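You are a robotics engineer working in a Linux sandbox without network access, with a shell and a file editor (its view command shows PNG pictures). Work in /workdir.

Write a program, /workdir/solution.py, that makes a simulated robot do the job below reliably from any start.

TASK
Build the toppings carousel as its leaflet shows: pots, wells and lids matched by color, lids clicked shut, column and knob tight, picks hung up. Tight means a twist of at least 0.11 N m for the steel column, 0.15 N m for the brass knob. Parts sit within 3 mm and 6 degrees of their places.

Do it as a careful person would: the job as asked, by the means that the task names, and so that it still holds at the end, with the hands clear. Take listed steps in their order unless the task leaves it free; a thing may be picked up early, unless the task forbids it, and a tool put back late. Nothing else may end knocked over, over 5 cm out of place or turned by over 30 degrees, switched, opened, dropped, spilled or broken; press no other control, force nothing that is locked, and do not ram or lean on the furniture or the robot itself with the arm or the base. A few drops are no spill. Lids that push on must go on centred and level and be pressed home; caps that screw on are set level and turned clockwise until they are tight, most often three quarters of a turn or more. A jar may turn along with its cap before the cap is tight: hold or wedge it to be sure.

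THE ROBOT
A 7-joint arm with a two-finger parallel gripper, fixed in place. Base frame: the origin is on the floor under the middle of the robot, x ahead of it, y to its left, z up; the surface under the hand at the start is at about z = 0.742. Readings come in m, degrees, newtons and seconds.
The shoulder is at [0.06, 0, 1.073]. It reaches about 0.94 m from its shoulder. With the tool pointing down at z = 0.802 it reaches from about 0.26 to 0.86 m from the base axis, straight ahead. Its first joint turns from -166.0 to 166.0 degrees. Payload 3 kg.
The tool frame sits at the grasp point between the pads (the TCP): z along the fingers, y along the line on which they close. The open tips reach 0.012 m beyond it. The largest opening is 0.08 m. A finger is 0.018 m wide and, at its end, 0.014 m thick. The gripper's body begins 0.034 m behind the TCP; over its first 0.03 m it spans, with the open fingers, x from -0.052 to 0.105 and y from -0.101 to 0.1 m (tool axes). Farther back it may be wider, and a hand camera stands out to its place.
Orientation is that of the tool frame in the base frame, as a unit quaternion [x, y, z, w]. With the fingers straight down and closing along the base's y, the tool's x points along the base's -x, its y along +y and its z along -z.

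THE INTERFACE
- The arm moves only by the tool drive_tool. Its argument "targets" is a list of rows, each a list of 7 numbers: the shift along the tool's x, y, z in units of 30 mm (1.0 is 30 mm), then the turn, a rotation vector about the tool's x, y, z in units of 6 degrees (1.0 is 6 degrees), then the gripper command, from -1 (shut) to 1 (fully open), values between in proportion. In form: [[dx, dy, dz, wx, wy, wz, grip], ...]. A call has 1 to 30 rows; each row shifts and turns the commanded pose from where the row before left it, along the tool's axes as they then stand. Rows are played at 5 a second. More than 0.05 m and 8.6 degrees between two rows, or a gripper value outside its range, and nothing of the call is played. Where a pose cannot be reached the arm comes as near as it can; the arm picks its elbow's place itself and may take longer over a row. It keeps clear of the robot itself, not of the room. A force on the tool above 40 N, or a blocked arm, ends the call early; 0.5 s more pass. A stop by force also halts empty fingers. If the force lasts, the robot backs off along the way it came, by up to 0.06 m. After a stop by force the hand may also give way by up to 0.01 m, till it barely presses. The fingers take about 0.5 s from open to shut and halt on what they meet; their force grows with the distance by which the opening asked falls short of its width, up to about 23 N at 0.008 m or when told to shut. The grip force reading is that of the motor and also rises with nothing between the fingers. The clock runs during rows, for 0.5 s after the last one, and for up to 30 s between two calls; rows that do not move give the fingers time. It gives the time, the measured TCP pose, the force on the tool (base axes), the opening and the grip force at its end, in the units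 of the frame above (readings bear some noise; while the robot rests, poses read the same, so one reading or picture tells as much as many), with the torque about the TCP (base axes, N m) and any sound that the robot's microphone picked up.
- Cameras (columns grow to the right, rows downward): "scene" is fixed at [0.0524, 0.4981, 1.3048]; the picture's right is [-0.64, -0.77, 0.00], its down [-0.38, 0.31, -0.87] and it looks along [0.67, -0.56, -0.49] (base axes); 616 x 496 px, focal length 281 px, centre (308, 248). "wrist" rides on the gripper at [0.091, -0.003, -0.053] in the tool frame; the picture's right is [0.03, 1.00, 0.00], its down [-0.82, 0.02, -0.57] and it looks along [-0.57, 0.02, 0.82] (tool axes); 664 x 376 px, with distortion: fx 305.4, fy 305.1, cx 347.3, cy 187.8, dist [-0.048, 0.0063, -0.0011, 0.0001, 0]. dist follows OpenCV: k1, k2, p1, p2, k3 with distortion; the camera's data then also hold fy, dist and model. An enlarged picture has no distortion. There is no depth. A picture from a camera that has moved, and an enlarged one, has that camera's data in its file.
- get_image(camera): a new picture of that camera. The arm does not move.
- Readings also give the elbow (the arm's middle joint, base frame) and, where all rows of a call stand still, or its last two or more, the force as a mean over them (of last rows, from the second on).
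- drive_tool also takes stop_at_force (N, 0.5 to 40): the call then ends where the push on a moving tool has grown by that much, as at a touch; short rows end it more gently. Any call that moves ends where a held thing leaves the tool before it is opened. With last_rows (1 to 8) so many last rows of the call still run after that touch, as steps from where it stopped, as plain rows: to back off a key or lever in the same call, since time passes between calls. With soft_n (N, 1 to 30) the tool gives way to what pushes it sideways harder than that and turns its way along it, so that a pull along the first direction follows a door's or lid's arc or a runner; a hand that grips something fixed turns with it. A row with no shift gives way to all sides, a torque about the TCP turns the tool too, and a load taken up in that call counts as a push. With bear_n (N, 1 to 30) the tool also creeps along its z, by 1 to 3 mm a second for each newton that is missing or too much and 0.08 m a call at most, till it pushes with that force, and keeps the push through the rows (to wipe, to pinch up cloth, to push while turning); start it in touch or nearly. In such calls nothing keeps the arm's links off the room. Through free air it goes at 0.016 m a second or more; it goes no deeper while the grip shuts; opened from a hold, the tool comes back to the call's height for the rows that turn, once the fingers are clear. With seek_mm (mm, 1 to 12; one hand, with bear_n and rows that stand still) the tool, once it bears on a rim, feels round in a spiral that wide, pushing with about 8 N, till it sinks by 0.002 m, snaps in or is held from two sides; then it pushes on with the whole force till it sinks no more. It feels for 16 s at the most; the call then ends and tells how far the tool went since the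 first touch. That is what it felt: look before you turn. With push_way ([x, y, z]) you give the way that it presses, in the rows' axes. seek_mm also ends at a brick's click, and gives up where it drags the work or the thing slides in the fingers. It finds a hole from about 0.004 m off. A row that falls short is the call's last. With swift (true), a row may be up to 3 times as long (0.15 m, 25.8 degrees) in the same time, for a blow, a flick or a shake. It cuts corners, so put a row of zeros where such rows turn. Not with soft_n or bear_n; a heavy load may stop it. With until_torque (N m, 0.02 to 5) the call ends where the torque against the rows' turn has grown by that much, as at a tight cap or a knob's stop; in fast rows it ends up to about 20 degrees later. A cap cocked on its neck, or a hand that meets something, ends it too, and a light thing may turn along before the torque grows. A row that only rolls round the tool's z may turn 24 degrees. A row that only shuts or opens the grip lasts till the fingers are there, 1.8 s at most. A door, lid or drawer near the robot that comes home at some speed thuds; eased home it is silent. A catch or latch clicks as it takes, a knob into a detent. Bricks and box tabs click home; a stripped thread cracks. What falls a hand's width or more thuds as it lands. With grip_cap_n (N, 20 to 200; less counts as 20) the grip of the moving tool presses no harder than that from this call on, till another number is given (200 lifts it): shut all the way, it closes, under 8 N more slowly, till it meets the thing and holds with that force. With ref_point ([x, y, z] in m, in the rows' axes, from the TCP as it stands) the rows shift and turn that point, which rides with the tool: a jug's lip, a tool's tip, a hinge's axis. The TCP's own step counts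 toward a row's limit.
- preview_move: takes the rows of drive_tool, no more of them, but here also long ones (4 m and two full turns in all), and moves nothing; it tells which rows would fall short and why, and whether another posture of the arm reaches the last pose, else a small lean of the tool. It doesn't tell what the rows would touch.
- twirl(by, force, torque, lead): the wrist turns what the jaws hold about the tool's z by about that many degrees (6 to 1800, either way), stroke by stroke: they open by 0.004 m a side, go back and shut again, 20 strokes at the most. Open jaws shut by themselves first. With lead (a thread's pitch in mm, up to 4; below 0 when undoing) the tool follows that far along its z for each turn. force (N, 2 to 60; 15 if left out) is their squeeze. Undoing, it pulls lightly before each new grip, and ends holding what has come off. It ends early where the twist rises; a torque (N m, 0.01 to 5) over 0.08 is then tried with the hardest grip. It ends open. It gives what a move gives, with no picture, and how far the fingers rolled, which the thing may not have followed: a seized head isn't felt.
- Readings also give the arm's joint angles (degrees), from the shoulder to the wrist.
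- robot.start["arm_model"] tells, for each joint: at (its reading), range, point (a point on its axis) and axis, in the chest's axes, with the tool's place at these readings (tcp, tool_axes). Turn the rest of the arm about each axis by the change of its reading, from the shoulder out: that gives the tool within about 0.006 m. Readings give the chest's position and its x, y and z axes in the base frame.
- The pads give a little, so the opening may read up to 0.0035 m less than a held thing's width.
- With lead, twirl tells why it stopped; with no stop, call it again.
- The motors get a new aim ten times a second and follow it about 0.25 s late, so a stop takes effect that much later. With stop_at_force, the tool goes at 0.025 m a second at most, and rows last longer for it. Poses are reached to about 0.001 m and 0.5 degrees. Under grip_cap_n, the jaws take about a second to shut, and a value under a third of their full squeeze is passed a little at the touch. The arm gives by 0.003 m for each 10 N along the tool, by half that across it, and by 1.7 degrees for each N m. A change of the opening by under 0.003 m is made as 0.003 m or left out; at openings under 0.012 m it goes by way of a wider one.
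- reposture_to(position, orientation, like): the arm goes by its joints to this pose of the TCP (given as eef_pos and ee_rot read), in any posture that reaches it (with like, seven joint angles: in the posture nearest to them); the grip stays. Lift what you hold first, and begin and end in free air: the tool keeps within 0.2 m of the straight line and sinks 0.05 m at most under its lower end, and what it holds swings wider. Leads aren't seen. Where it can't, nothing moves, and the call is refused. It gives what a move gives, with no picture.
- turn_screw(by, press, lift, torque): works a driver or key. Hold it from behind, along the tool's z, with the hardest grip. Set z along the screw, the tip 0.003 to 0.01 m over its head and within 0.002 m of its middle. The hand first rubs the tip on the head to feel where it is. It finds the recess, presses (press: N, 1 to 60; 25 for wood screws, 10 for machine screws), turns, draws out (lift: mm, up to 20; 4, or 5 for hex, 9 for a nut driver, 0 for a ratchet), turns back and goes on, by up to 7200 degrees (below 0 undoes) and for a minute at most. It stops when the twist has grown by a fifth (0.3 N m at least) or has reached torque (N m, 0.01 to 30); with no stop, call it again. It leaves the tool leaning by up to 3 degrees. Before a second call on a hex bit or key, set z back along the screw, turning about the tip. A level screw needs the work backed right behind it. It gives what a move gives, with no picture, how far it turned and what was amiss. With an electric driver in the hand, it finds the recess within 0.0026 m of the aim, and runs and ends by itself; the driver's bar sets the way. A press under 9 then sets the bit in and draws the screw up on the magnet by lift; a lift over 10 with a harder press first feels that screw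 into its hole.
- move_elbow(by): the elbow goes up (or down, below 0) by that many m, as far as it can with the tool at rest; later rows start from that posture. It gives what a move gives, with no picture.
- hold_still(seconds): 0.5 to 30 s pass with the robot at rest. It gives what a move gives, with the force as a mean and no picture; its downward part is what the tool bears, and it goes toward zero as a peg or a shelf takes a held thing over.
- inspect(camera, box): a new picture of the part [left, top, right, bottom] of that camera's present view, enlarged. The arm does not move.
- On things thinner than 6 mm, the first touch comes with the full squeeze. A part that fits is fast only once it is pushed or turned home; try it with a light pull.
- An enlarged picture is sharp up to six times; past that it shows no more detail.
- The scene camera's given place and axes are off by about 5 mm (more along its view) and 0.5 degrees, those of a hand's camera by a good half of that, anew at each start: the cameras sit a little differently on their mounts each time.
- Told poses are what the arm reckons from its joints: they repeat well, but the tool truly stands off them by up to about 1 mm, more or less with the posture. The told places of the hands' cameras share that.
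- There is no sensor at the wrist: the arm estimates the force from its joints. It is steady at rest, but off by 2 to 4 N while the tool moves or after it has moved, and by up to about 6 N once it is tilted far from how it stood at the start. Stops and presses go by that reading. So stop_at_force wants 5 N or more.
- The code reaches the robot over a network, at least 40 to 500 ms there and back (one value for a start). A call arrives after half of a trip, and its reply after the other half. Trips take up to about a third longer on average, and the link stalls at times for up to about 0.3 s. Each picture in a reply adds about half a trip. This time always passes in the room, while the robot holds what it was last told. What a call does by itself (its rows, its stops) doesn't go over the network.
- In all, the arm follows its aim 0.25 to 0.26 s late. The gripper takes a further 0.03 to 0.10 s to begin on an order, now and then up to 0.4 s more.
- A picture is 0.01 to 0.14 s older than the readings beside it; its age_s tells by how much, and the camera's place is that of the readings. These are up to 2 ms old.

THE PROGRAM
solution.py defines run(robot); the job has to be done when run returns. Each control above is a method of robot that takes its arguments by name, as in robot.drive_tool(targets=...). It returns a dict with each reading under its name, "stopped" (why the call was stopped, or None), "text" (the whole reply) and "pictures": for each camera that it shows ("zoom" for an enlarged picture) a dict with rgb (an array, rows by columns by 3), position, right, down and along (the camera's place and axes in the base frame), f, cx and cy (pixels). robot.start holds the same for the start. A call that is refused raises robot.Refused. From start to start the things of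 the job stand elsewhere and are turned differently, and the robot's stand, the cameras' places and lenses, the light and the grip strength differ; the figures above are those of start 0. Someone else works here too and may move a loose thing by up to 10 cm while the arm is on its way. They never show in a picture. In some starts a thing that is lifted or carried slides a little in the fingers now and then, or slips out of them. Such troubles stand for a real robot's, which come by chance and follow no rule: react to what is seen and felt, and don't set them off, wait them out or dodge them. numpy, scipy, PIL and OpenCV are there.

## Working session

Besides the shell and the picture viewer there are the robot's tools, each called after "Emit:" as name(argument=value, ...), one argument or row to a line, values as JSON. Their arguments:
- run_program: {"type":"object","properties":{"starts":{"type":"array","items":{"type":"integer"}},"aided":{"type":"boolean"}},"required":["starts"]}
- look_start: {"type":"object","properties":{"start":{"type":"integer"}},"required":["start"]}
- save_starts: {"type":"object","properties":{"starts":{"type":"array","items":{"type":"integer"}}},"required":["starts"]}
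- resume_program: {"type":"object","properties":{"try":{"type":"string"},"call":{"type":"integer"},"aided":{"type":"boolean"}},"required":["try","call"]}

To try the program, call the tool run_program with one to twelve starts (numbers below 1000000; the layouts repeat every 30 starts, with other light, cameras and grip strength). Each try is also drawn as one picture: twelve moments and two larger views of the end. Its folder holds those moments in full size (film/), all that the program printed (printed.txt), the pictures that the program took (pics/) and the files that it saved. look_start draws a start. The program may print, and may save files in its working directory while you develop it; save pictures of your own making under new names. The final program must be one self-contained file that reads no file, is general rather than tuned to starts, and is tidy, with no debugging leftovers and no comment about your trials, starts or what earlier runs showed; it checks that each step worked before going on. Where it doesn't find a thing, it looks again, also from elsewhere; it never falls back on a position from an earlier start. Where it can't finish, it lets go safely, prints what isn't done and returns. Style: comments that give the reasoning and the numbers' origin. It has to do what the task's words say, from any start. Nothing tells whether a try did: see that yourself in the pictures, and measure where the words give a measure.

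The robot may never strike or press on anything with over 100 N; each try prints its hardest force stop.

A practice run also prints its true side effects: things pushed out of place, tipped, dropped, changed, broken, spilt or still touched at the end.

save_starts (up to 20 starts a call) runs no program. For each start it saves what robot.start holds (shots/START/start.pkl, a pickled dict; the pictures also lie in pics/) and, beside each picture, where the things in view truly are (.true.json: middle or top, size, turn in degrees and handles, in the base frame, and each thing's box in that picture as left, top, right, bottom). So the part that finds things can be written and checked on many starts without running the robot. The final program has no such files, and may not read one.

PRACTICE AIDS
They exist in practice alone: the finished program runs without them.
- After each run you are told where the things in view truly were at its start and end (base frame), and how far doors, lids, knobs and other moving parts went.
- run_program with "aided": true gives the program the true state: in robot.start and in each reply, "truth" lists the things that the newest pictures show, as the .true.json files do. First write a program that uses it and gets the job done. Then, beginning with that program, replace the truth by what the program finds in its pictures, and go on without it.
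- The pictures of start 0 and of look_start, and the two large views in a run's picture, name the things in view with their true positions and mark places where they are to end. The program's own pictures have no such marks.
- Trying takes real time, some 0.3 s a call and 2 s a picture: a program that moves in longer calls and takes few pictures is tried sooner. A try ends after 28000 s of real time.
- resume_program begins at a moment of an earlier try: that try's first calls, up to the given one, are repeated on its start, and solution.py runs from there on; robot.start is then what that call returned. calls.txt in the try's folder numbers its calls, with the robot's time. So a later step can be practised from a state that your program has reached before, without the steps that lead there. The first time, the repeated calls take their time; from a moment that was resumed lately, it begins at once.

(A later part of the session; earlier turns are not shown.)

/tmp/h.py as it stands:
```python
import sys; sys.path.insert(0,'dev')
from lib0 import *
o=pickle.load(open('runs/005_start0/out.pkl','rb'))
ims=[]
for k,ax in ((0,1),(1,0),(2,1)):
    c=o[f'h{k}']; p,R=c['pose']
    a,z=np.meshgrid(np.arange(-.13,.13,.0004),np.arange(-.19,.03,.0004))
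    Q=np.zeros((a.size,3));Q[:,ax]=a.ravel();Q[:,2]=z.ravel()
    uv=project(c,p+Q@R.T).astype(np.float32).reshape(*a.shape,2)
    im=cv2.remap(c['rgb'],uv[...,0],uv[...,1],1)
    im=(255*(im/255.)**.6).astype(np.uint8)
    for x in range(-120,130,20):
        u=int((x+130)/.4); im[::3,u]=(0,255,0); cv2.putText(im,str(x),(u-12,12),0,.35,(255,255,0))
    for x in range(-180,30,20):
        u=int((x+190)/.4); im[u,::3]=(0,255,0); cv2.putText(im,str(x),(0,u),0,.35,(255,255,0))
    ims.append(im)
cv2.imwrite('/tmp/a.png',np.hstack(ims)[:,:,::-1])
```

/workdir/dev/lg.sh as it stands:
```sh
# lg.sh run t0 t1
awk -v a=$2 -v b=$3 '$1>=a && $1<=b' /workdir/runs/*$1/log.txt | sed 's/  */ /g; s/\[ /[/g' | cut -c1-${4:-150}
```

```bash
cd /workdir && bash dev/lg.sh 032_start187 640 830 220
```

```text
 642 load blue lid #88 sup 0.62 [1.1 -0.7 15.3] ax -15.4 
 643 load blue lid #89 sup 0.49 [1.1 -0.7 15.3] ax -15.4 
 645 c364 8 [565.2 56. 834.7] w43.1 F [0. 1.2 2. ] touch 
 647 c365 8 [564.9 55.8 833.6] w43.1 F [0. 0. 1.7] touch 
 649 c366 8 [565.1 56. 831.5] w43.1 F [1. 0.4 2.1] touch 
 651 c367 8 [566. 56.1 828.4] w43.1 F [0.7 1.5 3.5] touch 
 653 c368 8 [565.9 56.3 828.1] w43.1 F [0.3 1. 3.5] touch 
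 653 missing -1.4 off [0.4 -0.7]
 662 c373 8 [568.3 57.7 839.2] w0.0 F [-0.1 -1.6 1.8] touch 
 664 c374 8 [568.2 57.8 839.2] w0.0 F [0.2 -1.4 2.2] touch 
 668 c378 [569.2 57.4 837.9] w0.0 F [-0.2 -4.4 10.3] 
 669 c379 [568.9 57.4 837.8] w0.0 F [0.3 -4.6 11.9] 
 670 c380 [569.1 57.7 837.2] w0.0 F [0. -4.3 16.2] 
 671 c381 [569.1 57.3 836.7] w0.0 F [-0.9 -5.6 18. ] snap 
 675 sight turntable #90 sup 0.81 moved [-0.9 0.7] d323 
 675 sight blue lid #91 sup 0.97 moved [-0.3 -0.2] d261 
 675 DONE blue lid call 385 j [-5 -6 5 142 0 44 -54]
 675 grasp 13.0 [23.5 15. ]
 675 grasp 13.0 [23.5 15. ]
 680 sight green lid #92 sup 0.95 moved [-2.1 -3.4] d134 
 684 sight green lid #93 sup 0.94 moved [-0.1 -0.3] d114 
 687 NOTE L15
 689 take green lid #94 sup 0.87 [1. -0.3 15.4] ax -15.2 sc 1.009
 689 way 5.7 (120, 0.5)
 689 way 5.7 (120, 0.5)
 695 sight green pot #95 sup 0.96 moved [0.9 -2.1] d146 
 695 load green lid #96 sup 0.81 [1. -0.3 15.4] ax -15.2 
 697 load green lid #97 sup 0.90 [1. -0.3 15.4] ax -15.2 
 700 load green lid #98 sup 0.87 [1. -0.3 15.4] ax -15.2 
 704 c404 8 [627.7 97.1 829.5] w43.1 F [0.4 0.1 0.7] touch 
 705 c405 8 [627.7 96.8 829.3] w43.1 F [0.9 1. 0. ] touch 
 705 missing -0.2 off [-1.1 -0.5]
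 717 c412 [626.8 100.4 837.1] w0.0 F [-0.6 -2.1 10.7] snap 
 721 sight turntable #99 sup 0.83 moved [-0.9 -0.4] d323 
 721 sight green lid #100 sup 0.95 moved [1.4 -1. ] d261 
 721 DONE green lid call 416 j [-6 16 10 112 -4 51 -119]
 721 grasp 14.0 [71. 15.]
 721 grasp 14.0 [71. 15.]
 727 sight yellow lid #101 sup 0.95 moved [-0.8 -3.3] d134 
 730 sight yellow lid #102 sup 0.94 moved [0.2 0.5] d115 
 734 NOTE L15
 735 take yellow lid #103 sup 0.94 [0.2 -0.3 14.9] ax -15.0 sc 1.022
 735 way 5.4 (180, 0.5)
 735 way 5.4 (180, 0.5)
 742 sight yellow pot #104 sup 0.94 moved [2.3 -1.5] d146 
 742 load yellow lid #105 sup 0.81 [0.2 -0.3 14.9] ax -15.0 
 747 load yellow lid #106 sup 0.85 [0.2 -0.3 14.9] ax -15.0 
 750 load yellow lid #107 sup 0.76 [0.2 -0.3 14.9] ax -15.0 
 753 c438 8 [609.2 165.7 832.3] w42.6 F [-1.4 -1.6 0. ] touch 
 754 c439 8 [608.7 165.9 832.1] w42.6 F [-1.1 -1.4 1. ] touch 
 754 missing 3.3 off [-1. -0.2]
 754 load yellow lid #108 SLID 6.5 sup 0.89 [-2.2 -0.2 15.5] ax -0.1 
 761 c446 8 [608. 165.8 831.9] w42.6 F [0. -1. 2.] touch 
 763 c447 8 [607.5 166.2 831.7] w42.6 F [1.1 -0.9 2.7] touch 
 763 missing 1.8 off [-1.3 -0.4]
 771 c452 8 [604.3 166.6 846.2] w0.0 F [0. -0.3 2.9] touch 
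 773 c453 8 [604.8 166.7 845.7] w0.0 F [1.1 0. 2. ] touch 
 774 >>> Mishap: the yellow lid did not click.
 774 j [-6.3 24. 22.8 123.1 -15.1 35.8 -164.6] [603. 165.2 858. ] 
 786 sight turntable #109 sup 0.78 moved [-0.1 -0.8] d253 
 786 sight turntable #110 sup 0.83 moved [-0.1 -0.1] d253 
 786 grasp 4.2 [173. 15.]
 786 grasp 4.2 [173. 15.]
 795 sight yellow lid #111 sup 0.42 moved [3.3 -1.5] d133 
 795 >>> Mishap: the yellow lid lies the other way up.
 795 j [-3.2 26.3 20. 110.6 -3.6 58.6 -154.9] [607.1 166. 888.3] 
 806 sight turntable #112 sup 0.81 moved [0. -0.1] d254 
 806 sight turntable #113 sup 0.81 moved [-0. -0.] d254 
 810 sight turntable #114 sup 0.88 moved [-0.3 -0.3] d248 
 810 sight yellow pot #115 NONE sup 0.44 moved [0. 0.] d260 
 815 sight turntable #116 sup 0.84 moved [0.7 -0.1] d257 
 815 sight yellow pot #117 NONE sup 0.43 moved [0. 0.] d260 
```

```bash
cd /workdir && cat src/p1_shapes.py
```

```text
"""Builds the toppings carousel in the order of its leaflet.

The leaflet's steps: base, brass ring, turntable, column, pots, lids, hanger, knob, picks.

Every part is round, so one method finds them all: the part's outline is laid over the hand
camera's picture and moved till its edges match. Each part is measured before it is gripped,
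in the fingers, and in its place. A height map of the table decides from which side the hand
comes and how high it travels. Lengths are in m and angles in degrees, unless marked.
"""
from collections import Counter, namedtuple
from contextlib import suppress
from dataclasses import dataclass, replace
from functools import cached_property
from itertools import product

import cv2
import numpy as np
from scipy import ndimage
from scipy.optimize import linear_sum_assignment
from scipy.spatial import KDTree
from scipy.spatial.distance import cdist
from scipy.spatial.transform import Rotation

MM = 0.001
UP = np.array([0.0, 0.0, 1.0])
SHOULDER = np.array([0.06, 0.0, 0.0])  # foot of the first joint's axis (robot's data)
TABLE_ABOUT = 0.742                    # task text; the true height is measured at each start


class Trouble(Exception):
    """A step did not work out; the job looks again and tries anew."""


class Unreachable(Trouble):
    """No pose of the hand gets at a part."""


# ---------------------------------------------------------------- geometry

def turned(vector):
    """Rotation matrix for a rotation vector in degrees."""
    return cv2.Rodrigues(np.radians(np.asarray(vector, float)))[0]


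def turn_of(matrix):
    """Rotation vector, in degrees, of a rotation matrix."""
    return Rotation.from_matrix(matrix).as_rotvec(degrees=True)


def heading(angle):
    return np.array([np.cos(np.radians(angle)), np.sin(np.radians(angle)), 0.0])


def angle_of(vector):
    return float(np.degrees(np.arctan2(vector[1], vector[0])))


def wrapped(angle, middle=0.0):
    return (angle - middle + 180) % 360 - 180 + middle


def bearing(point):
    """Direction of a point as seen from the shoulder."""
    return angle_of(point - SHOULDER)


def apart(a, b=SHOULDER):
    """Level distance between two points."""
    return float(np.hypot(a[0] - b[0], a[1] - b[1]))


def at_height(point, z):
    return np.array([point[0], point[1], z])


def grid(reach, step):
    """Level shifts that fill a circle."""
    ticks = np.arange(-int(reach / step), int(reach / step) + 1) * step
    x, y = (a.ravel() for a in np.meshgrid(ticks, ticks))
    return np.c_[x, y, 0 * x][np.hypot(x, y) <= reach]


def attitude(yaw, lean=0.0):
    """Tool axes with the camera facing `yaw` and the jaws closing on a level line.

    With `lean` above 0 the fingers point ahead of straight down, and the camera sinks.
    """
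    return turned(UP * yaw) @ turned([0, -lean, 0]) @ np.diag([-1.0, 1.0, -1.0])


def yaw_of(axes):
    return angle_of(axes[:, 1]) - 90


def righting(axis):
    """The shortest turn that brings `axis` upright."""
    return Rotation.align_vectors([UP], [axis])[0].as_matrix()


# ---------------------------------------------------------------- the kit

class Shape:
    """A round part: an outline of (radius, height) corners in mm, spun about its axis.

    The outline runs outwards along the bottom, up the side and inwards along the top. A
    corner with a third entry is a crease, which shows even where it is no silhouette.
    `marks` are circles off the axis (offset, radius, height, far half only), `count` of each.
    """
    CELL = 0.25 * MM

    def __init__(self, outline, marks=(), count=1):
        self.corners = np.array([corner[:2] for corner in outline]) * MM
        self.radius, self.height = self.corners.max(0)
        self.count = count
        self.offset = marks[0][0] * MM if marks else 0.0
        ahead = np.roll(self.corners, -1, 0) - self.corners
        normals = np.c_[ahead[:, 1], -ahead[:, 0]] / np.linalg.norm(ahead, axis=1)[:, None]
        rows = []
        for k, (r, z) in enumerate(self.corners):
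            if r > 0:
                convex = normals[k - 1] @ ahead[k] < 0
                rows.append(self._circle(UP * z, r, normals[k - 1], normals[k],
                                         convex, len(outline[k]) > 2))
        for offset, r, z, far_only in marks:
            for k in range(count):
                middle = (heading(360 * k / count) * offset + UP * z) * MM
                face = (0, 1 if z else -1)
                rows.append(self._circle(middle, r * MM, face, (-1, 0) if far_only else face,
                                         False, True))
        self.circles = np.vstack(rows)
        self.walls = np.array([(r, z) for (r, low), (dr, dz) in zip(self.corners, ahead)
                               if r > 0 and dr == 0 and dz > 4 * MM
                               for z in np.arange(low + MM, low + dz, 2 * MM)])
        self.skin = np.array([  # points all over it, 6 mm apart at most
            heading(angle) * r + UP * z
            for corner, way in zip(self.corners, ahead)
            for r, z in np.linspace(corner, corner + way, int(np.hypot(*way) / 0.006) + 1, False)
            for angle in np.linspace(0, 360, int(r / MM) + 8, False)])
        # The inside, shrunk by 0.5 mm so that an edge is not hidden by its own faces.
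        cells = np.round(self.corners / self.CELL).astype(np.int32) + [0, 4]
        solid = cv2.fillPoly(np.zeros(cells.max(0)[::-1] + 4, np.uint8), [cells], 1)
        self.solid = cv2.erode(solid, np.ones((5, 5), np.uint8)) > 0

    @staticmethod
    def _circle(middle, r, face_a, face_b, convex, crease):
        """Rows of point, tangent, both faces' normals and two flags, about 2 mm apart."""
        angles = np.linspace(0, 2 * np.pi, int(np.clip(np.pi * r / MM, 14, 64)), endpoint=False)
        out = np.c_[np.cos(angles), np.sin(angles), 0 * angles]
        return np.c_[middle + r * out, np.cross(UP, out), face_a[0] * out + face_a[1] * UP,
                     face_b[0] * out + face_b[1] * UP, np.tile([convex, crease], (len(out), 1))]

    def edges(self, eye):
        """Points and tangents of the edges that face an eye, all in the part's own axes."""
        rows = self.circles
        sight = eye - rows[:, :3]
        a, b = (sight * rows[:, 6:9]).sum(1) > 0, (sight * rows[:, 9:12]).sum(1) > 0
        rows = rows[((a != b) & (rows[:, 12] > 0)) | (a & b & (rows[:, 13] > 0))]
        away = np.hypot(eye[0], eye[1])
        r, z = np.tile(self.walls[self.walls[:, 0] < 0.8 * away], (2, 1)).T
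        side = np.arctan2(eye[1], eye[0]) + np.arccos(r / away) * np.repeat([1, -1], len(r) // 2)
        return (np.vstack([rows[:, :3], np.c_[r * np.cos(side), r * np.sin(side), z]]),
                np.vstack([rows[:, 3:6], np.tile(UP, (len(r), 1))]))

    def holds(self, points):
        """Which points lie inside."""
        r = (np.hypot(points[..., 0], points[..., 1]) / self.CELL).astype(int)
        z = (points[..., 2] / self.CELL + 4.5).astype(int)
        return self.solid[z.clip(0, len(self.solid) - 1), r.clip(0, self.solid.shape[1] - 1)]


# Measured in close pictures from several sides, for a kit whose turntable is 180 mm wide.
# Kits differ by one common factor, which is measured at each start.
SHAPES = {
    "base": Shape([(0, 0), (58, 0), (58, 10.5), (53.5, 16), (6, 16), (6, 59.3, 1), (5.3, 60),
                   (2.9, 60), (2.9, 69.2), (2.1, 70, 1), (0, 70)]),
    "ring": Shape([(7.1, 0, 1), (19.4, 0), (19.9, 0.6), (19.9, 11.4, 1), (19.4, 12),
                   (7.1, 12, 1)]),
    "turntable": Shape([(6.3, 0), (90, 0), (90, 13.4, 1), (89.5, 13.8), (14, 13.8, 1),
                        (14, 31, 1), (13.5, 31.5), (6.5, 31.5, 1)],
                       marks=[(60, 27.1, 13.8, False), (60, 22.3, 13.8, True)], count=5),
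    "column": Shape([(0, 0), (12, 0, 1), (12, 3), (9, 8), (9, 84.5, 1), (8.2, 85.5), (2.9, 85.5),
                     (2.9, 110.2), (2.1, 111), (0, 111)]),
    "pot": Shape([(0, 0), (21.4, 0), (22, 0.6, 1), (22, 41.3), (19, 42.4, 1), (19, 49.3),
                  (18.3, 50), (16.3, 50, 1), (16.3, 44), (0, 44)]),
    "lid": Shape([(19.3, 0, 1), (22.5, 0, 1), (22.5, 10.8, 1), (20.6, 13, 1), (0, 13), (0, 8),
                  (19.3, 8)]),
    "hanger": Shape([(3.5, 0, 1), (31, 0, 1), (31, 5.5, 1), (30.5, 6), (10.3, 6, 1),
                     (10.3, 15.5, 1), (9.8, 16), (4, 16), (3.5, 15.4, 1)],
                    marks=[(22, 3, 6, False), (22, 3, 0, False)], count=3),
    "knob": Shape([(3.3, 0, 1), (10.7, 0), (11.4, 0.7, 1), (11.4, 20.8, 1), (8.5, 23.8, 1),
                   (0, 23.8), (0, 10), (3.3, 10)]),
    "pick": Shape([(0, 0), (0.6, 0), (1.5, 6), (1.5, 50), (6, 50), (6, 82), (4.3, 85), (0, 85)]),
    "handle": Shape([(0, 50), (6, 50), (6, 82), (4.3, 85), (0, 85)]),  # a pick in its block
    "carousel": Shape([(0, 28), (90, 28), (90, 42), (83, 90), (31, 90), (31, 152), (12, 152),
                       (12, 186), (0, 186)]),  # the room that the built parts will fill
}
# The stretch of each part's height (mm) that shows its paint best.
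CORES = {"base": (10, 16), "ring": (4, 12), "turntable": (8, 14), "column": (20, 80),
         "pot": (10, 35), "lid": (5, 12), "hanger": (3, 6), "knob": (6, 20), "pick": (58, 78),
         "handle": (58, 78)}
HUES = {"red": (-25, 16), "blue": (195, 252), "green": (75, 175), "yellow": (16, 75),
        "purple": (252, 325)}
POTS, LIDS = ([f"{colour} {kind}" for colour in HUES] for kind in ("pot", "lid"))
PICKS = ["first pick", "second pick", "third pick"]
ORDER = ["ring", "turntable", "column", *POTS, *LIDS, "hanger", "knob", *PICKS]
PAINTS = {"base": "grey", "column": "steel",
          **dict.fromkeys(("turntable", "ring", "hanger", "knob"), "yellow"),  # wood and brass
          **{name: name.split()[0] for name in POTS + LIDS}, **dict.fromkeys(PICKS, "black")}
# Where the fingers hold a part (mm): its radius and height there, and the lowest they may go.
GRIPS = {"ring": (19.9, 7, 0), "turntable": (14, 24, 13.8), "column": (9, 79, 0),
         "pot": (22, 35, 0), "lid": (22.5, 7, 0), "hanger": (10.3, 12, 6), "knob": (11.4, 14, 0),
         "pick": (6, 72, 56), "handle": (6, 72, 56)}
# Held upright, pots and lids leave the hand 0 to 2 mm beside the column; leaning, 8 to 14 mm.
LEANS = {"pot": 15, "lid": 15}
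# Where a part belongs: on which part, and at what height of that part's outline. Counted up from
# there (mm): where the two begin to engage, where it is let go, and from where it would slide
# home by itself. The ring has to slide the last bit, as the spindle meets the palm first.
Seat = namedtuple("Seat", "bearer height mouth short slides")
SEATS = {"ring": Seat("base", 16, 54, 11, 36), "turntable": Seat("base", 28, 42, 0, 15),
         "column": Seat("base", 60, 10, 5, 0), "pot": Seat("turntable", 6.3, 7.5, 0, 0),
         "lid": Seat("pot", 42.4, 7.6, 0.5, 0), "hanger": Seat("column", 85.5, 25.5, 0, 15),
         "knob": Seat("hanger", 16, 9.5, 7, 0), "pick": Seat("hanger", -44, 50, 0, 28)}
TWISTS = {"column": 0.11, "knob": 0.15}  # N m (task text)
PITCH = 1.0  # mm a turn, as usual for studs 6 mm thick
# Where a part is tried if it meets a rim: so close together that no mouth fits between, and
# first along the camera's line of sight (x), where a picture tells least.
TAPS = sorted(grid(2.8 * MM, 0.9 * MM), key=lambda tap: np.hypot(tap[0], 2.1 * tap[1]))[:19]
TRIES = 7  # for each step of the leaflet
# The tilts at which a part may come to rest after a fall.
FALLEN = {"ring": [90], "column": [92], "pot": [90, 180], "lid": [90, 180], "knob": [90, 180],
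          "pick": [88]}
# Yaw, lean and distance: all round, near and far, so that no error can pass for another.
CALIBRATION_VIEWS = ((0, 0, 0.26), (-90, 0, 0.24), (0, -25, 0.22), (90, 22, 0.32),
                     (180, -15, 0.24), (180, 0, 0.24))


def kind_of(name):
    return name.split()[-1]


def bearer_of(name):
    return name.replace("lid", "pot") if name in LIDS else SEATS[kind_of(name)].bearer


@dataclass(frozen=True, eq=False)
class Body:
    """A shape in its place: `foot` is the middle of its underside."""
    kind: str
    foot: np.ndarray
    axes: np.ndarray
    scale: float

    @property
    def shape(self):
        return SHAPES[self.kind]

    @property
    def radius(self):
        return self.shape.radius * self.scale

    @property
    def height(self):
        return self.shape.height * self.scale

    @property
    def bulk(self):
        """Radius of the ball round it."""
        return float(np.hypot(self.radius, self.height / 2))

    @property
    def axis(self):
        return self.axes[:, 2]

    @property
    def middle(self):
        return self.foot + self.axis * self.height / 2

    @property
    def tilt(self):
        return float(np.degrees(np.arccos(np.clip(self.axis[2], -1, 1))))

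    @property
    def fallen(self):
        return self.tilt > 20

    @property
    def lies(self):
        return 20 < self.tilt < 160

    @property
    def pivot(self):
        """Of a held part, in the tool's frame: the point of its axis between the pads."""
        return self.foot - self.axis * (self.foot @ self.axis)

    @property
    def span(self):
        """Its lowest and highest z."""
        r, z = self.shape.corners.T * self.scale
        along, across = self.foot[2] + z * self.axis[2], r * np.hypot(*self.axis[:2])
        return (along - across).min(), (along + across).max()

    @property
    def skin(self):
        return self.world(self.shape.skin)

    def world(self, points):
        return self.foot + self.scale * points @ self.axes.T

    def local(self, points):
        return (points - self.foot) @ self.axes / self.scale

    def up(self, millimetres):
        """The point on its axis at that height of its outline."""
        return self.world(UP * millimetres * MM)

    def mark(self, k, millimetres):
        """The middle of its k-th well or hole, at that height of its outline."""
        return self.world(heading(360 * k / self.shape.count) * self.shape.offset
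                          + UP * millimetres * MM)

    def shifted(self, shift):
        return replace(self, foot=self.foot + shift)

    def spun(self, angle):
        return replace(self, axes=self.axes @ turned(UP * angle))

    def swung(self, turn, pivot):
        return replace(self, foot=pivot + turn @ (self.foot - pivot), axes=turn @ self.axes)

    def resting(self, z):
        return self.shifted(UP * (z - self.span[0]))

    def in_frame(self, origin, axes):
        return replace(self, foot=axes.T @ (self.foot - origin), axes=axes.T @ self.axes)

    def from_frame(self, origin, axes):
        return replace(self, foot=origin + axes @ self.foot, axes=axes @ self.axes)
```

```bash
cd /workdir && cat src/p6_hands.py
```

```text
# ---------------------------------------------------------------- handling a part

PULL = 0.04  # how far a part is drawn at a time


def tips_depth(lean):
    """How high over a floor the TCP has to stay: the pads' lowest edge, and the arm's error."""
    return TIP * np.cos(np.radians(lean)) + 9 * MM * abs(np.sin(np.radians(lean))) + 1.3 * MM


class Hands(Bench):
    """Takes parts up, sets them down, and stands them up again after a fall."""

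    def __init__(self, robot):
        super().__init__(robot)
        self.held = None        # name of the part in the fingers
        self.bumps = Counter()  # name: how often in a row the hand met something at that part

    @property
    def carousel(self):
        return replace(self.parts["base"], kind="carousel")

    def opening_for(self, body, spare=0.014):
        return min(2 * GRIPS[body.kind][0] * MM * self.scale + spare, WIDEST)

    @staticmethod
    def grasp_pose(body, yaw, lean):
        """The tool's pose that holds a body: as deep as the fingertips may go."""
        _, height, floor = GRIPS[body.kind]
        if body.kind == "column" and body.fallen:  # nearer its middle, or its weight swings it
            height = 60
        if body.kind == "pot" and body.tilt > 135:  # nearer its bottom, or that meets the palm
            height = 18
        axes, contact = attitude(yaw, lean), body.up(height)
        lowest = body.span[0] if body.fallen else body.up(floor)[2]
        short = max(lowest + tips_depth(lean) - contact[2], 0) / np.cos(np.radians(lean))
        return contact - short * axes[:, 2], axes

    def choose_grasp(self, body, obstacles, enough=AMPLE):
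        """(merit, yaw, lean) with which to take a part: the handiest lean that is good `enough`.

        Over a fallen part the hand leans toward the top end, which leaves it most swing to
        stand it up, and with the camera uppermost, which then sees the part from the side.
        """
        yaws = bearing(body.foot) + np.arange(0, 360, 12)
        choices = [(yaws, lean)
                   for lean in (LEANS.get(body.kind, 0), 12, 22, 0, -12, -22, 30, -30, -40)]
        if body.fallen:  # the jaws may come a little askew, as they set it square
            shy = 80 * (body.kind == "pick")  # with the camera below, its point would not show
            costs = sorted((less + abs(skew) + shy * (turn > 0), turn + skew, lean)
                           for skew in ((0, 9, -9, 18, -18) if body.lies else [0])
                           for less in range(0, 85, 4)
                           for turn, lean in ((0, less - 52), (180, 32 - less)))
            choices = [([angle_of(body.axis) + turn] if body.lies else yaws, lean)
                       for _, turn, lean in costs]
        offers = []
        for yaws, lean in choices:
            offers += [(self.merit(obstacles, *self.grasp_pose(body, yaw, lean),
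                                   self.opening_for(body)), yaw, lean) for yaw in yaws]
            if max(offers)[0] > enough:
                break
        return max(offers)

    def remeasure(self, name):
        """Looks at a part again. Gives how far it is from where it was thought to be."""
        before = self.parts[name]
        body = self.sight(name, before)
        if body is None:
            self.lose(name)
            raise Trouble(f"the {name} is not where it was")
        self.parts[name] = body
        if body.kind in ("lid", "knob") and abs(body.axis[2]) > 0.99:  # from afar, ends look alike
            view, others = self.last_view, self.others(name)
            reverse = located(view, body.swung(turned([180, 0, 0]), body.middle), others, 5 * MM)
            odds = 0.05 * body.axis[2]  # the open end has fainter edges
            if view.support(reverse, others) + odds > view.support(body, others):
                self.parts[name] = reverse
                raise Trouble(f"the {name} lies the other way up")
        return apart(body.middle, before.middle)

    def grip(self, name, yaw, lean):
        """Shuts the fingers on a part. It is measured at each stage, as someone may move it."""
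        arm, body = self.arm, self.parts[name]
        tcp, axes = self.grasp_pose(body, yaw, lean)
        clear = body.span[1] - tcp[2] + TIP + 0.008  # the fingertips just over its top
        arm.opening = self.opening_for(body)
        self.travel(tcp + UP * (clear + 0.04), axes)
        self.remeasure(name)
        if body.lies:
            yaw += angle_of(self.parts[name].axis) - angle_of(body.axis)
        tcp, axes = self.grasp_pose(self.parts[name], yaw, lean)
        self.drive(arm.settle(tcp + UP * clear, axes))
        if self.remeasure(name) > (8 if body.fallen else 3) * MM:
            raise Trouble(f"the {name} moved")
        tcp, axes = self.grasp_pose(self.parts[name], yaw, lean)
        if arm.feel(tcp, axes, 5 * MM) > 3 * MM:
            self.bumps[name] += 1
            raise Trouble("the hand met something")
        self.bumps[name] = 0
        arm.jaws(0)
        if not self.spans(body):
            arm.jaws(self.opening_for(body))
            raise Trouble(f"the fingers missed the {name}")

    def spans(self, body):
        """Whether the opening is that of this part; the pads give by up to 3.5 mm."""
        return abs(self.arm.width + MM - self.opening_for(body, 0)) < 3.5 * MM

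    def take(self, name):
        """Grips a part, notes how it sits in the fingers, and lifts it. After a bump it tries
        the roomiest grip."""
        arm = self.arm
        merit, yaw, lean = self.choose_grasp(self.parts[name], self.obstacles(name),
                                             1.0 if self.bumps[name] else AMPLE)
        if merit < SCANT or self.bumps[name] > 1 and self.choose_hold(name):
            self.bumps[name] = 0
            raise Unreachable(f"no way to the {name}")
        if arm.askew > 45:
            self.park(bearing(self.parts[name].foot), yaw)
        self.grip(name, yaw, lean)
        body = self.parts.pop(name)
        load = body.in_frame(arm.tcp, arm.axes)
        # The jaws have centred it and set it square to them.
        square = Rotation.align_vectors([load.axis * [1, 0, 1]], [load.axis])[0].as_matrix()
        load = load.swung(square, load.pivot).shifted(-load.pivot * [0, 1, 0])
        # It still rests where it was, so its height is known; the sharp outlines of ring and
        # hanger tell it better yet. Its size as this picture shows it is kept for later ones.
        view = arm.view(body.middle, body.bulk + 0.006, from_hand=True)
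        if body.kind in ("ring", "hanger"):
            load = fit([view], load, shift=(1, 0.3, 0.6), size=0.002)
        load = fit([view], load, shift=(1, 0.3, 0.1), size=0.01)
        self.held, self.load = name, replace(load, kind=kind_of(name))
        lift = 0.056 * self.scale if body.kind == "handle" else 0.012  # a pick leaves its block
        stuck = arm.feel(arm.aim[0] + UP * lift, pace=5 * MM, force=12) > 5 * MM
        self.drive(stuck and f"the {name} is stuck")

    def check_load(self, pushed=False):
        """Measures the held part, which may have slid in the fingers. Tells whether it has."""
        arm, load = self.arm, self.load
        view = arm.view(arm.tcp + arm.axes @ load.middle, load.bulk + 0.008, from_hand=True)
        others = [body.in_frame(arm.tcp, arm.axes) for body in self.others()]
        self.load = slid(view, load, others, pushed)
        return self.load is not load

    @property
    def slant(self):
        """The angle between the held part's axis and the tool's."""
        return 180 - self.load.tilt

    def carrying(self, foot, yaw, tilt=0.0):
        """The tool's pose that brings the held part's foot there, with its axis at that tilt."""
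        lean = np.degrees(np.arctan2(-self.load.axis[0], -self.load.axis[2]))  # holds it upright
        axes = attitude(yaw, lean - np.copysign(tilt, lean + 10))
        sunk = (self.load.skin - self.load.foot) @ axes[2]  # a tilted part rests on its rim
        return foot - axes @ self.load.foot - UP * sunk.min(), axes

    def choose_yaw(self, poses_at, opening, obstacles, step=6):
        """(merit, yaw) for the yaw at which the worst of poses_at(yaw) is best."""
        return max((min(self.merit(obstacles, *pose, opening) for pose in poses_at(yaw)), yaw)
                   for yaw in range(0, 360, step))

    def release(self):
        """Lets go and draws the fingers off upwards."""
        arm = self.arm
        body = replace(self.load.from_frame(arm.tcp, arm.axes), scale=self.scale)
        self.parts[self.held], self.held, self.load = body, None, None
        arm.jaws(self.opening_for(body, LOOSE))
        self.drive(arm.move(at_height(arm.aim[0], body.span[1] + TIP + 0.015), pace=0.01))

    def roominess(self, radius, *skipped):
        """For each cell of the plan, how well a part of that radius would lie there: on bare
        table, in easy reach and out of the carousel's way. Beyond 45 mm, room counts little."""
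        taken = ~self.top | (self.heights > 0.012)
        for body in (self.carousel, *self.others(*skipped)):
            taken |= distances(body.middle) < (body.bulk if body.fallen else body.radius)
        room = CELL * (ndimage.distance_transform_edt(~taken)
                       - ndimage.distance_transform_edt(taken)) - radius
        return np.minimum(room, 0.04 + room / 9) - 3 * (abs(OUT - 0.57) - 0.14).clip(0)

    def settled(self, tcp, axes):
        """How the held part comes to rest when it is let go from this pose of the tool."""
        body = replace(self.load.from_frame(tcp, axes), scale=self.scale)
        rest = min([0, *FALLEN.get(body.kind, ())], key=lambda rest: abs(rest - body.tilt))
        sway = turned(turn_of(righting(body.axis)) * (1 - rest / max(body.tilt, 1)))
        return body.swung(sway, body.middle).resting(self.table)

    def choose_rest(self):
        """Spot, yaw and tilt at which to let the held part go: upright, or so nearly that it
        rights itself, if the hand can swing that far; else on its side. A pick can only lie.
        With foresight, the next grip has room beside the built carousel, and can lean enough."""
        def poses_at(yaw):
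            yield self.carrying(spot, yaw, tilt)
            body = self.settled(*self.carrying(spot, yaw, tilt))
            if foresight and body.lies:
                yield self.grasp_pose(body, angle_of(body.axis), -48)
            elif foresight:
                yield self.grasp_pose(body, yaw, LEANS.get(body.kind, 0))

        load, spots = self.load, []
        tilts = (88, 70, 50) if load.kind == "pick" else (0, 6, 12, 90, 92, 94, 98, 106, 180)
        worth = self.roominess(load.radius + 0.07 * (self.slant > 45)) - distances(self.arm.tcp) / 6
        for _ in range(5):
            spots.append(PLAN.reshape(-1, 3)[worth.argmax()] + UP * self.table)
            worth[distances(spots[-1]) < 0.08] = -np.inf
        for foresight in (True, False):
            obstacles = np.vstack([self.obstacles(), *[self.carousel.skin] * foresight])
            for tilt, spot in product(tilts, spots):
                merit, yaw = self.choose_yaw(poses_at, self.opening_for(load), obstacles, 12)
                if merit > 2 * AMPLE * foresight:
                    return spot, yaw, tilt
        raise Trouble(f"no room to put the {self.held} down")

    def put_down(self):
        arm, name = self.arm, self.held
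        spot, yaw, tilt = self.choose_rest()
        self.travel(*self.carrying(spot + UP * 0.02, yaw, tilt))
        self.check_load()
        self.drive(arm.move(*self.carrying(spot + UP * 0.008, yaw, tilt)))
        arm.feel(*self.carrying(spot - UP * 0.002, yaw, tilt), force=6)
        body = self.settled(arm.tcp, arm.axes)
        self.release()
        self.parts[name] = body

    # ---- parts that no grip gets at

    @staticmethod
    def holds(body, way):
        """(fingertips' place, yaw, opening) for each hold by which a part can be drawn that way:
        shut fingers in a well or behind the part, or a pinch on one that lies."""
        ahead, floor = heading(way), max(body.span[0], body.span[1] - 0.03)
        if body.kind == "turntable":
            wells = sorted((body.mark(k, 6.3) for k in range(5)), key=apart)[:2]
            return [(well + ahead * 5 * MM, yaw, 0) for well in wells
                    for yaw in bearing(well) + np.array([0, 180, -30, 30, -90, 90])]
        skin = body.skin - body.middle
        back = (skin @ ahead)[abs(skin @ heading(way + 90)) < 0.018].min() - 0.013
        holds = [(at_height(body.middle + ahead * back, floor), way + turn, 0) for turn in (0, 180)]
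        if abs(body.tilt - 90) < 10:
            pinches = [(body.middle, 90, body.height)]
            if body.height > 0.06:
                pinches = [(body.foot + share * body.height * body.axis, 0, 2 * body.radius)
                           for share in (0.45, 0.92)]
            holds[:0] = [(at_height(place, floor), angle_of(body.axis) + turn + side, width + 0.014)
                         for place, turn, width in pinches for side in (0, 180)]
        return holds

    def hold_pose(self, body, way, number, lean):
        place, yaw, opening = self.holds(body, way)[number]
        axes = attitude(yaw, lean)
        return at_height(place - TIP * axes[:, 2], place[2] + tips_depth(lean)), axes, opening

    def choose_hold(self, name, *without):
        """(way, number of the hold, lean) to draw a part to a roomier place; None if none does."""
        body, obstacles = self.parts[name], self.obstacles(name, *without)
        if body.span[0] > self.table + 0.01:  # in its block, or on the carousel
            return None
        worth, nearest = self.roominess(body.radius, name, *without), KDTree(obstacles).query

        def worth_of(shift):
            return worth.flat[distances(body.middle + shift).argmin()]

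        for way in sorted(range(0, 360, 20), key=lambda way: -worth_of(heading(way) * PULL)):
            shifts = np.linspace(0, heading(way) * PULL, 5)
            gaps = [nearest(body.skin + shift)[0].min() for shift in shifts]
            if worth_of(shifts[-1]) > worth_of(0) and min(gaps[1:]) > min(gaps[0], 6 * MM):
                for lean, number in product((0, 12, -12, 22, -22, 30, -30, -38, -45),
                                            range(len(self.holds(body, way)))):
                    tcp, axes, opening = self.hold_pose(body, way, number, lean)
                    if all(self.merit(obstacles, tcp + shift, axes, opening) > 0
                           for shift in shifts[::2]):
                        return way, number, lean
        return None

    def draw_out(self, name):
        """Draws a part along the table, into the open or within reach."""
        arm, choice = self.arm, self.choose_hold(name)
        if not choice:
            self.lose(name)
            raise Trouble(f"no way to the {name}")
        tcp, axes, opening = self.hold_pose(self.parts[name], *choice)
        over = UP * (self.parts[name].span[1] - tcp[2] + 0.025)
        arm.jaws(opening)
        self.park(bearing(tcp), yaw_of(axes))
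        self.travel(tcp + over + UP * 0.03, axes)
        if self.remeasure(name) > 8 * MM:
            raise Trouble(f"the {name} moved")
        tcp, axes, _ = self.hold_pose(self.parts[name], *choice)
        self.drive(arm.settle(tcp + over, axes))
        self.lose(name)
        if arm.feel(tcp, axes, 3 * MM) < 3 * MM:
            arm.jaws(0)
            arm.feel(tcp + heading(choice[0]) * PULL + UP * MM, axes, 3 * MM, force=12)
            arm.jaws(opening)
        self.drive(arm.move(arm.aim[0] + over, axes, 0.01))
```

```bash
cd /workdir && python3 dev/sh.py 032_start187 104-111 && cat dev/sh.py
```

```text
import sys,pickle,glob
exec(open('/workdir/dev/h.py').read())
ims=[];nm=[]
for a in sys.argv[1:]:
    if '_' in a: V={v['n']:v for v in pickle.load(open(glob.glob(f'/workdir/runs/*{a}/views.pkl')[-1],'rb'))}; r=a; continue
    for n in (range(int(a.split('-')[0]),int(a.split('-')[-1])+1)):
        ims.append(cv2.imdecode(V[n]['over'],1)[...,::-1]); nm.append(f"{r[-4:]} {n} {V[n]['tag']}")
sheet(ims,4 if len(ims)>6 else 3,(400,227) if len(ims)>6 else (480,272),nm)
```

View /tmp/a.png

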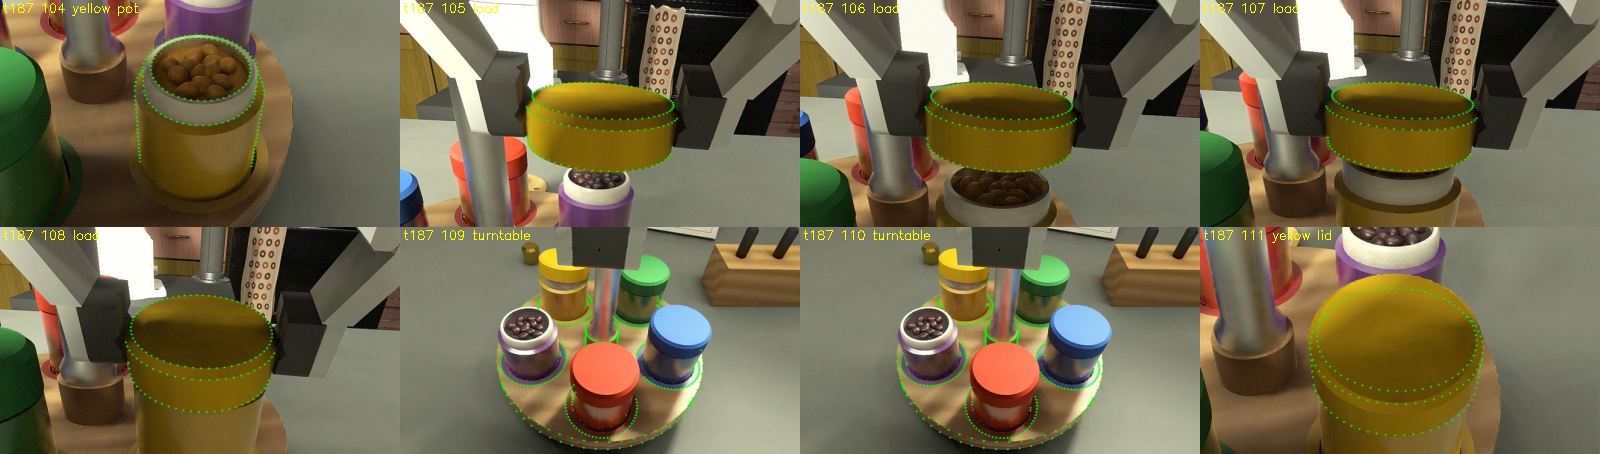

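```bash
cd /workdir && cat src/p2_vision.py
```

```text
# ---------------------------------------------------------------- seeing

class Camera:
    """What is learnt about the hand camera; older pictures gain from it too."""

    def __init__(self):
        self.mount = np.zeros(6)  # shift and turn off its told place, in its own axes
        self.white = np.ones(3, np.float32)  # the grey table's colour, to undo the colour cast


class View:
    """A picture without distortion, with the camera's place and the fingers' at the time."""

    def __init__(self, picture, camera, hand):
        self.rgb = np.asarray(picture["rgb"], np.uint8)
        self.told = np.asarray(picture["position"], float)
        self.told_axes = np.c_[picture["right"], picture["down"], picture["along"]]
        self.f = picture["f"]
        self.centre = np.array([picture["cx"], picture["cy"]]) - 0.5
        self.camera, self.hand = camera, hand
        self.fields = {}

    @property
    def eye(self):
        return self.told + self.told_axes @ self.camera.mount[:3]

    def project(self, points, change=0.0):
        mount = self.camera.mount + change
        axes = self.told_axes @ turned(mount[3:])
        q = (points - self.told - self.told_axes @ mount[:3]) @ axes
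        return self.centre + self.f * q[..., :2] / np.maximum(q[..., 2:], 1e-3)

    def within(self, uv, border=3):
        (u, v), (rows, columns) = uv.T, self.rgb.shape[:2]
        return (u > border) & (v > border) & (u < columns - 1 - border) & (v < rows - 1 - border)

    def pixel(self, point):
        """Size of a pixel at that point."""
        return max((point - self.told) @ self.told_axes[:, 2], 0.02) / self.f

    def read(self, layer, points, shifts=np.zeros(3)):
        """A layer's values where the points show, for each shift; zero outside the picture."""
        axes = self.told_axes @ turned(self.camera.mount[3:])
        x, y, z = (np.add.outer(shifts @ axis, (points - self.eye) @ axis) for axis in axes.T)
        z = self.f / np.maximum(z, 1e-3)
        columns, rows = (
            ((across * z + middle + 0.5) * (size / full) + 1).clip(0, size + 1).astype(int)
            for across, middle, size, full
            in zip((x, y), self.centre, layer.shape[::-1], self.rgb.shape[1::-1]))
        return np.pad(layer, 1)[rows, columns]

    @cached_property
    def soft(self):
        """Square roots, so that edges in the shade count about as much as those in the light."""
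        return cv2.GaussianBlur(np.sqrt(self.rgb.astype(np.float32) + 8), (0, 0), 0.9)

    @staticmethod
    def slopes(image):
        """Squared slope per pixel as a complex number, its angle twice the slope's direction."""
        slope = cv2.Sobel(image, cv2.CV_32F, 1, 0) + 1j * cv2.Sobel(image, cv2.CV_32F, 0, 1)
        return (slope * slope).sum(2) / 64

    @cached_property
    def grain(self):
        """The slope that mere noise gives: most of any picture is plain surface."""
        return float(np.sqrt(np.percentile(abs(self.slopes(self.soft))[::3, ::3], 35))) + 0.005

    def field(self, shrink):
        """Edge directions of the picture made smaller, of length 1 on any clear edge."""
        if shrink not in self.fields:
            image = cv2.resize(self.soft, None, fx=1 / shrink, fy=1 / shrink,
                               interpolation=cv2.INTER_AREA)
            slopes = self.slopes(image)
            self.fields[shrink] = slopes / (abs(slopes) + (0.1 + 1.5 * self.grain) ** 2)
        return self.fields[shrink]

    @cached_property
    def blurred(self):
        return cv2.GaussianBlur(self.rgb.astype(np.float32), (0, 0), 1.3) + 1

    @cached_property
    def hsv(self):
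        return cv2.split(cv2.cvtColor(self.blurred / self.camera.white, cv2.COLOR_RGB2HSV))

    @cached_property
    def bare(self):
        """Where a whole picture shows bare table: wide grey stretches without an edge."""
        slope = np.sqrt(abs(self.slopes(np.log(self.blurred + 12))))
        plain = (slope < 0.025 + 3 * np.percentile(slope, 30)) & (self.hsv[1] < 0.22)
        labels, _ = ndimage.label(ndimage.binary_opening(plain, np.ones((5, 5))))
        return (np.bincount(labels.ravel())[labels] > 0.05 * labels.size) & (labels > 0)

    @cached_property
    def painted(self):
        """For each paint, where the picture may show it."""
        hue, saturation, value = self.hsv
        level, pale = np.median(value), saturation < 0.25
        masks = {paint: ((hue - low) % 360 < high - low) & ~pale
                 for paint, (low, high) in HUES.items()}
        # Yellow, wood and brass burn out to white under a lamp.
        masks["yellow"] |= pale & (value > 1.2 * level) & ~self.bare
        return {**masks, "black": value < 0.45 * level, "steel": pale & ~self.bare,
                "grey": pale & (value < 1.1 * level) & ~self.bare}

    def wears(self, body, paint):
        """The share of the body's near side that has this paint. Tops tell less: they glare,
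        and a pot's shows its topping."""
        way = angle_of(body.local(self.eye))
        side = [heading(way + angle) * body.shape.radius * 0.85 + UP * height * MM
                for angle in (-35, 0, 35) for height in np.linspace(*CORES[body.kind], 3)]
        return self.read(self.painted[paint], body.world(np.array(side))).mean()

    def covered(self, bodies):
        """Where these bodies show, with a border for their blurred edges."""
        mask = np.zeros(self.rgb.shape[:2], np.uint8)
        for body in bodies:
            uv = self.project(body.skin)
            if self.within(uv).any():
                cv2.fillConvexPoly(mask, cv2.convexHull(uv.clip(-999, 1999).astype(np.int32)), 1)
        return cv2.dilate(mask, np.ones((11, 11), np.uint8)) > 0

    def shows(self, points):
        shown = self.within(self.project(points))
        shown[shown] = ~self.behind_fingers(points[shown])
        return shown

    def behind_fingers(self, points):
        tcp, axes, width = self.hand
        eye = (self.eye - tcp) @ axes
        ray = (points - self.eye) @ axes + 1e-9
        hidden = np.zeros(len(points), bool)
        for box in finger_boxes(width):
            cuts = (box[:, None] - eye) / ray
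            enter, leave = cuts.min(0).max(1), cuts.max(0).min(1)
            hidden |= (enter < leave) & (enter < 1) & (leave > 0)
        return hidden

    def edges(self, body, others=()):
        """The body's edge points that nothing hides (own axes), their pixels and normals."""
        local, tangents = body.shape.edges(body.local(self.eye))
        points = body.world(local)
        sight = self.eye - points
        sight /= np.linalg.norm(sight, axis=1)[:, None]
        shown = ~self.behind_fingers(points)
        for other in (body, *others):
            along = ((other.middle - points) * sight).sum(1)
            miss = np.linalg.norm(points + sight * along[:, None] - other.middle, axis=1)
            near = shown & (miss < other.bulk)
            if near.any():
                steps = along[near, None] + np.arange(-other.bulk, other.bulk, 1.5 * MM)
                ray = points[near, None] + sight[near, None] * steps[..., None]
                shown[near] = ~(other.shape.holds(other.local(ray)) & (steps > MM)).any(1)
        uv = self.project(points[shown])
        way = self.project(body.world(local + 1e-4 * tangents)[shown]) - uv
        way /= np.linalg.norm(way, axis=1)[:, None] + 1e-12
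        return local[shown], uv, np.c_[-way[:, 1], way[:, 0]]

    def likeness(self, body, shifts, step, others=()):
        """For each shift, how well the body's edges run along the picture's (-1 to 1)."""
        local, _, normals = self.edges(body, others)
        if len(local) < 12:
            return np.zeros(len(shifts))
        some = slice(None, None, 1 + len(local) // 160)
        field = self.field(max(1, round(step / self.pixel(body.middle))))
        found = self.read(field, body.world(local[some]), shifts)
        return (found @ (normals[some, 0] - 1j * normals[some, 1]) ** 2).real / found.shape[1]

    def match(self, body, others, reach):
        """Looks across each of the body's edges, up to `reach`, for an edge in the picture.

        Gives the points (own axes), the pixels found, the normals, and weights (0: none).
        """
        local, uv, normals = self.edges(body, others)
        keep = self.within(uv)
        local, uv, normals = local[keep], uv[keep], normals[keep]
        if not len(uv):
            return local, uv, normals, np.zeros(0)
        reach = max(reach / self.pixel(body.middle), 1.5)
        steps = np.arange(-int(2 * reach) - 3, int(2 * reach) + 4) / 2
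        line = uv[:, None] + normals[:, None] * steps[:, None]
        beside = 1.5 * np.c_[normals[:, 1], -normals[:, 0]][:, None]
        left, right = (cv2.remap(self.soft, (line + side).astype(np.float32), None,
                                 cv2.INTER_CUBIC, borderMode=cv2.BORDER_REPLICATE)
                       for side in (beside, -beside))
        across = np.linalg.norm((left + right)[:, 4:] - (left + right)[:, :-4], axis=2) / 4
        along = np.linalg.norm(left - right, axis=2)[:, 3:-3] / 3
        before, slope, after, steps = across[:, :-2], across[:, 1:-1], across[:, 2:], steps[3:-3]
        least = 0.03 + 1.5 * self.grain
        peaks = (slope >= before) & (slope > after) & (slope > least) & (along < 0.5 * slope)
        best = (peaks * np.sqrt(slope) * np.exp(-(steps / reach) ** 2)).argmax(1)
        pick = np.arange(len(uv)), best
        bend = np.minimum(before + after - 2 * slope, -1e-9)
        offset = steps[best] + np.clip((before - after) / bend / 4, -0.5, 0.5)[pick]
        weight = peaks[pick] * np.minimum(slope[pick] / (4 * least), 1)
        return local, uv + normals * offset[:, None], normals, weight

    def support(self, body, others=(), crosswise=False):
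        """The share of the body's edges that the picture shows within a pixel or 0.6 mm.
        With `crosswise`, only edges that run across the picture count."""
        local, found, normals, weight = self.match(body, others, 0.7 * MM)
        miss = np.linalg.norm(self.project(body.world(local)) - found, axis=1)
        near = np.exp(-(miss / max(1.2, 0.6 * MM / self.pixel(body.middle))) ** 4) * (weight > 0)
        if crosswise:
            near = near[abs(normals[:, 1]) > 0.6]
        return float(near.sum() / max(len(near), 10 if crosswise else 30))

    def offset(self, body, moved):
        """How far, at most, the edges of the moved body show beside the body's."""
        local, uv, normals = self.edges(body)
        across = ((self.project(moved.world(local)) - uv) * normals).sum(1)[self.within(uv)]
        return abs(across).max(initial=0) * self.pixel(body.middle)


def nudged(body, change):
    """The body shifted (0-2), turned about its middle (3-5) and grown (6)."""
    grown = replace(body, scale=body.scale * (1 + change[6]))
    return grown.swung(turned(change[3:6]), body.middle).shifted(change[:3])


def fit(views, body, others=(), shift=(4, 4, 0), turn=None, size=0.0, mount=False,
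        reaches=(2, 1.2, 0.7, 0.5)):
    """Moves the body till its edges lie on those in the views, by robust least squares.

    `shift` (mm), `turn` and `size` say how far it may be off (0: not at all); `reaches` (mm)
    how far to look for edges in each round. With `mount`, the camera's seat is fitted too.
    """
    if turn is None:
        turn = 0, 0, 10 * (body.shape.count > 1 or body.lies)
    doubt = np.r_[np.array(shift) * MM, turn, size,
                  np.repeat([4 * MM, 0.3], 3) * mount]  # the seat's error: task text
    units = np.diag(doubt)[doubt > 0]
    amounts = np.zeros(len(units))
    camera = views[0].camera
    seat = camera.mount
    for reach in reaches:
        now = nudged(body, amounts @ units)
        matches = [view.match(now, others, reach * MM) for view in views]
        # An edge is good to 0.7 pixels or 0.15 mm; neighbours err alike, so six count as one.
        noises = [max(0.7, 0.15 * MM / view.pixel(now.middle)) for view in views]
        weight = np.concatenate([match[3] for match in matches]) / 6

        def misses(amounts):
            change = amounts @ units
            moved, off = nudged(body, change), seat + change[7:] - camera.mount
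            return np.concatenate([
                ((view.project(moved.world(local), off) - found) * normals).sum(1) / noise
                for view, noise, (local, found, normals, _) in zip(views, noises, matches)])

        miss, probes = misses(amounts), np.eye(len(units))
        slope = np.array([misses(amounts + 1e-3 * probe) - miss for probe in probes]).T / 1e-3
        step = np.zeros(len(units))
        for _ in range(6):
            trust = weight / (1 + ((miss + slope @ step) / (2.5 * reach)) ** 2)
            step = -np.linalg.solve(slope.T * trust @ slope + probes,
                                    slope.T * trust @ miss + amounts)
        amounts = amounts + step
        camera.mount = seat + (amounts @ units)[7:]
    return nudged(body, amounts @ units)


def snap(views, bodies, shifts, step, others=()):
    """Of these bodies, each tried at all shifts (`step` apart), the one most like the views."""
    scores = np.mean([[view.likeness(body, shifts, step, others) for body in bodies]
                      for view in views], 0)
    which, where = np.unravel_index(scores.argmax(), scores.shape)
    return bodies[which].shifted(shifts[where]), scores.max()


def slid(view, load, others, pushed):
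    """A held body as the view shows it: unmoved, slid along its axis or, if something has
    pushed it, swung between the pads.

    Only crosswise edges tell, as the camera sits in the plane in which it can move. Light and
    background alone shift them by up to 1.5 mm, so the simpler story wins unless it clearly fails.
    """
    swings = [load.swung(turned([0, angle, 0]), load.pivot) for angle in range(-30, 31, 3)]
    along = np.outer(np.arange(-15, 15.5, 0.5) * MM, load.axis)
    best = view.support(load, others, crosswise=True)
    for bodies, turn in (([load], 0.2), (swings, 3))[:1 + pushed]:
        guess = fit([view], snap([view], bodies, along, MM, others)[0], others,
                    shift=(0.5, 0.2, 1), turn=(0.3, turn, 0.3))
        support = view.support(guess, others, crosswise=True)
        if support > best + 0.25 and view.offset(load, guess) > 1.5 * MM:
            load = guess
        best = max(best, support)
    return load


def spins(body, step=1.5 * MM):
    """The body in all turns that put its wells or holes `step` apart; if it lies, in nearby
    ones that put its ends so far apart."""
    if body.lies:
        return [body.swung(turned(UP * angle), body.middle)
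                for angle in np.arange(-16, 16, np.degrees(step / body.bulk))]
    if body.shape.count == 1:
        return [body]
    half = 180 / body.shape.count
    return [body.spun(a) for a in np.arange(-half, half, np.degrees(step / body.shape.offset))]


def located(view, body, others, reach):
    """The body where the view shows it best, within `reach` of its place and at its height."""
    step = max(1.2 * MM, reach / 40)
    body = snap([view], spins(body, 1.3 * step), grid(reach, step), step, others)[0]
    return fit([view], body, others, reaches=(3, 2, 1.2, 0.7, 0.5))
```

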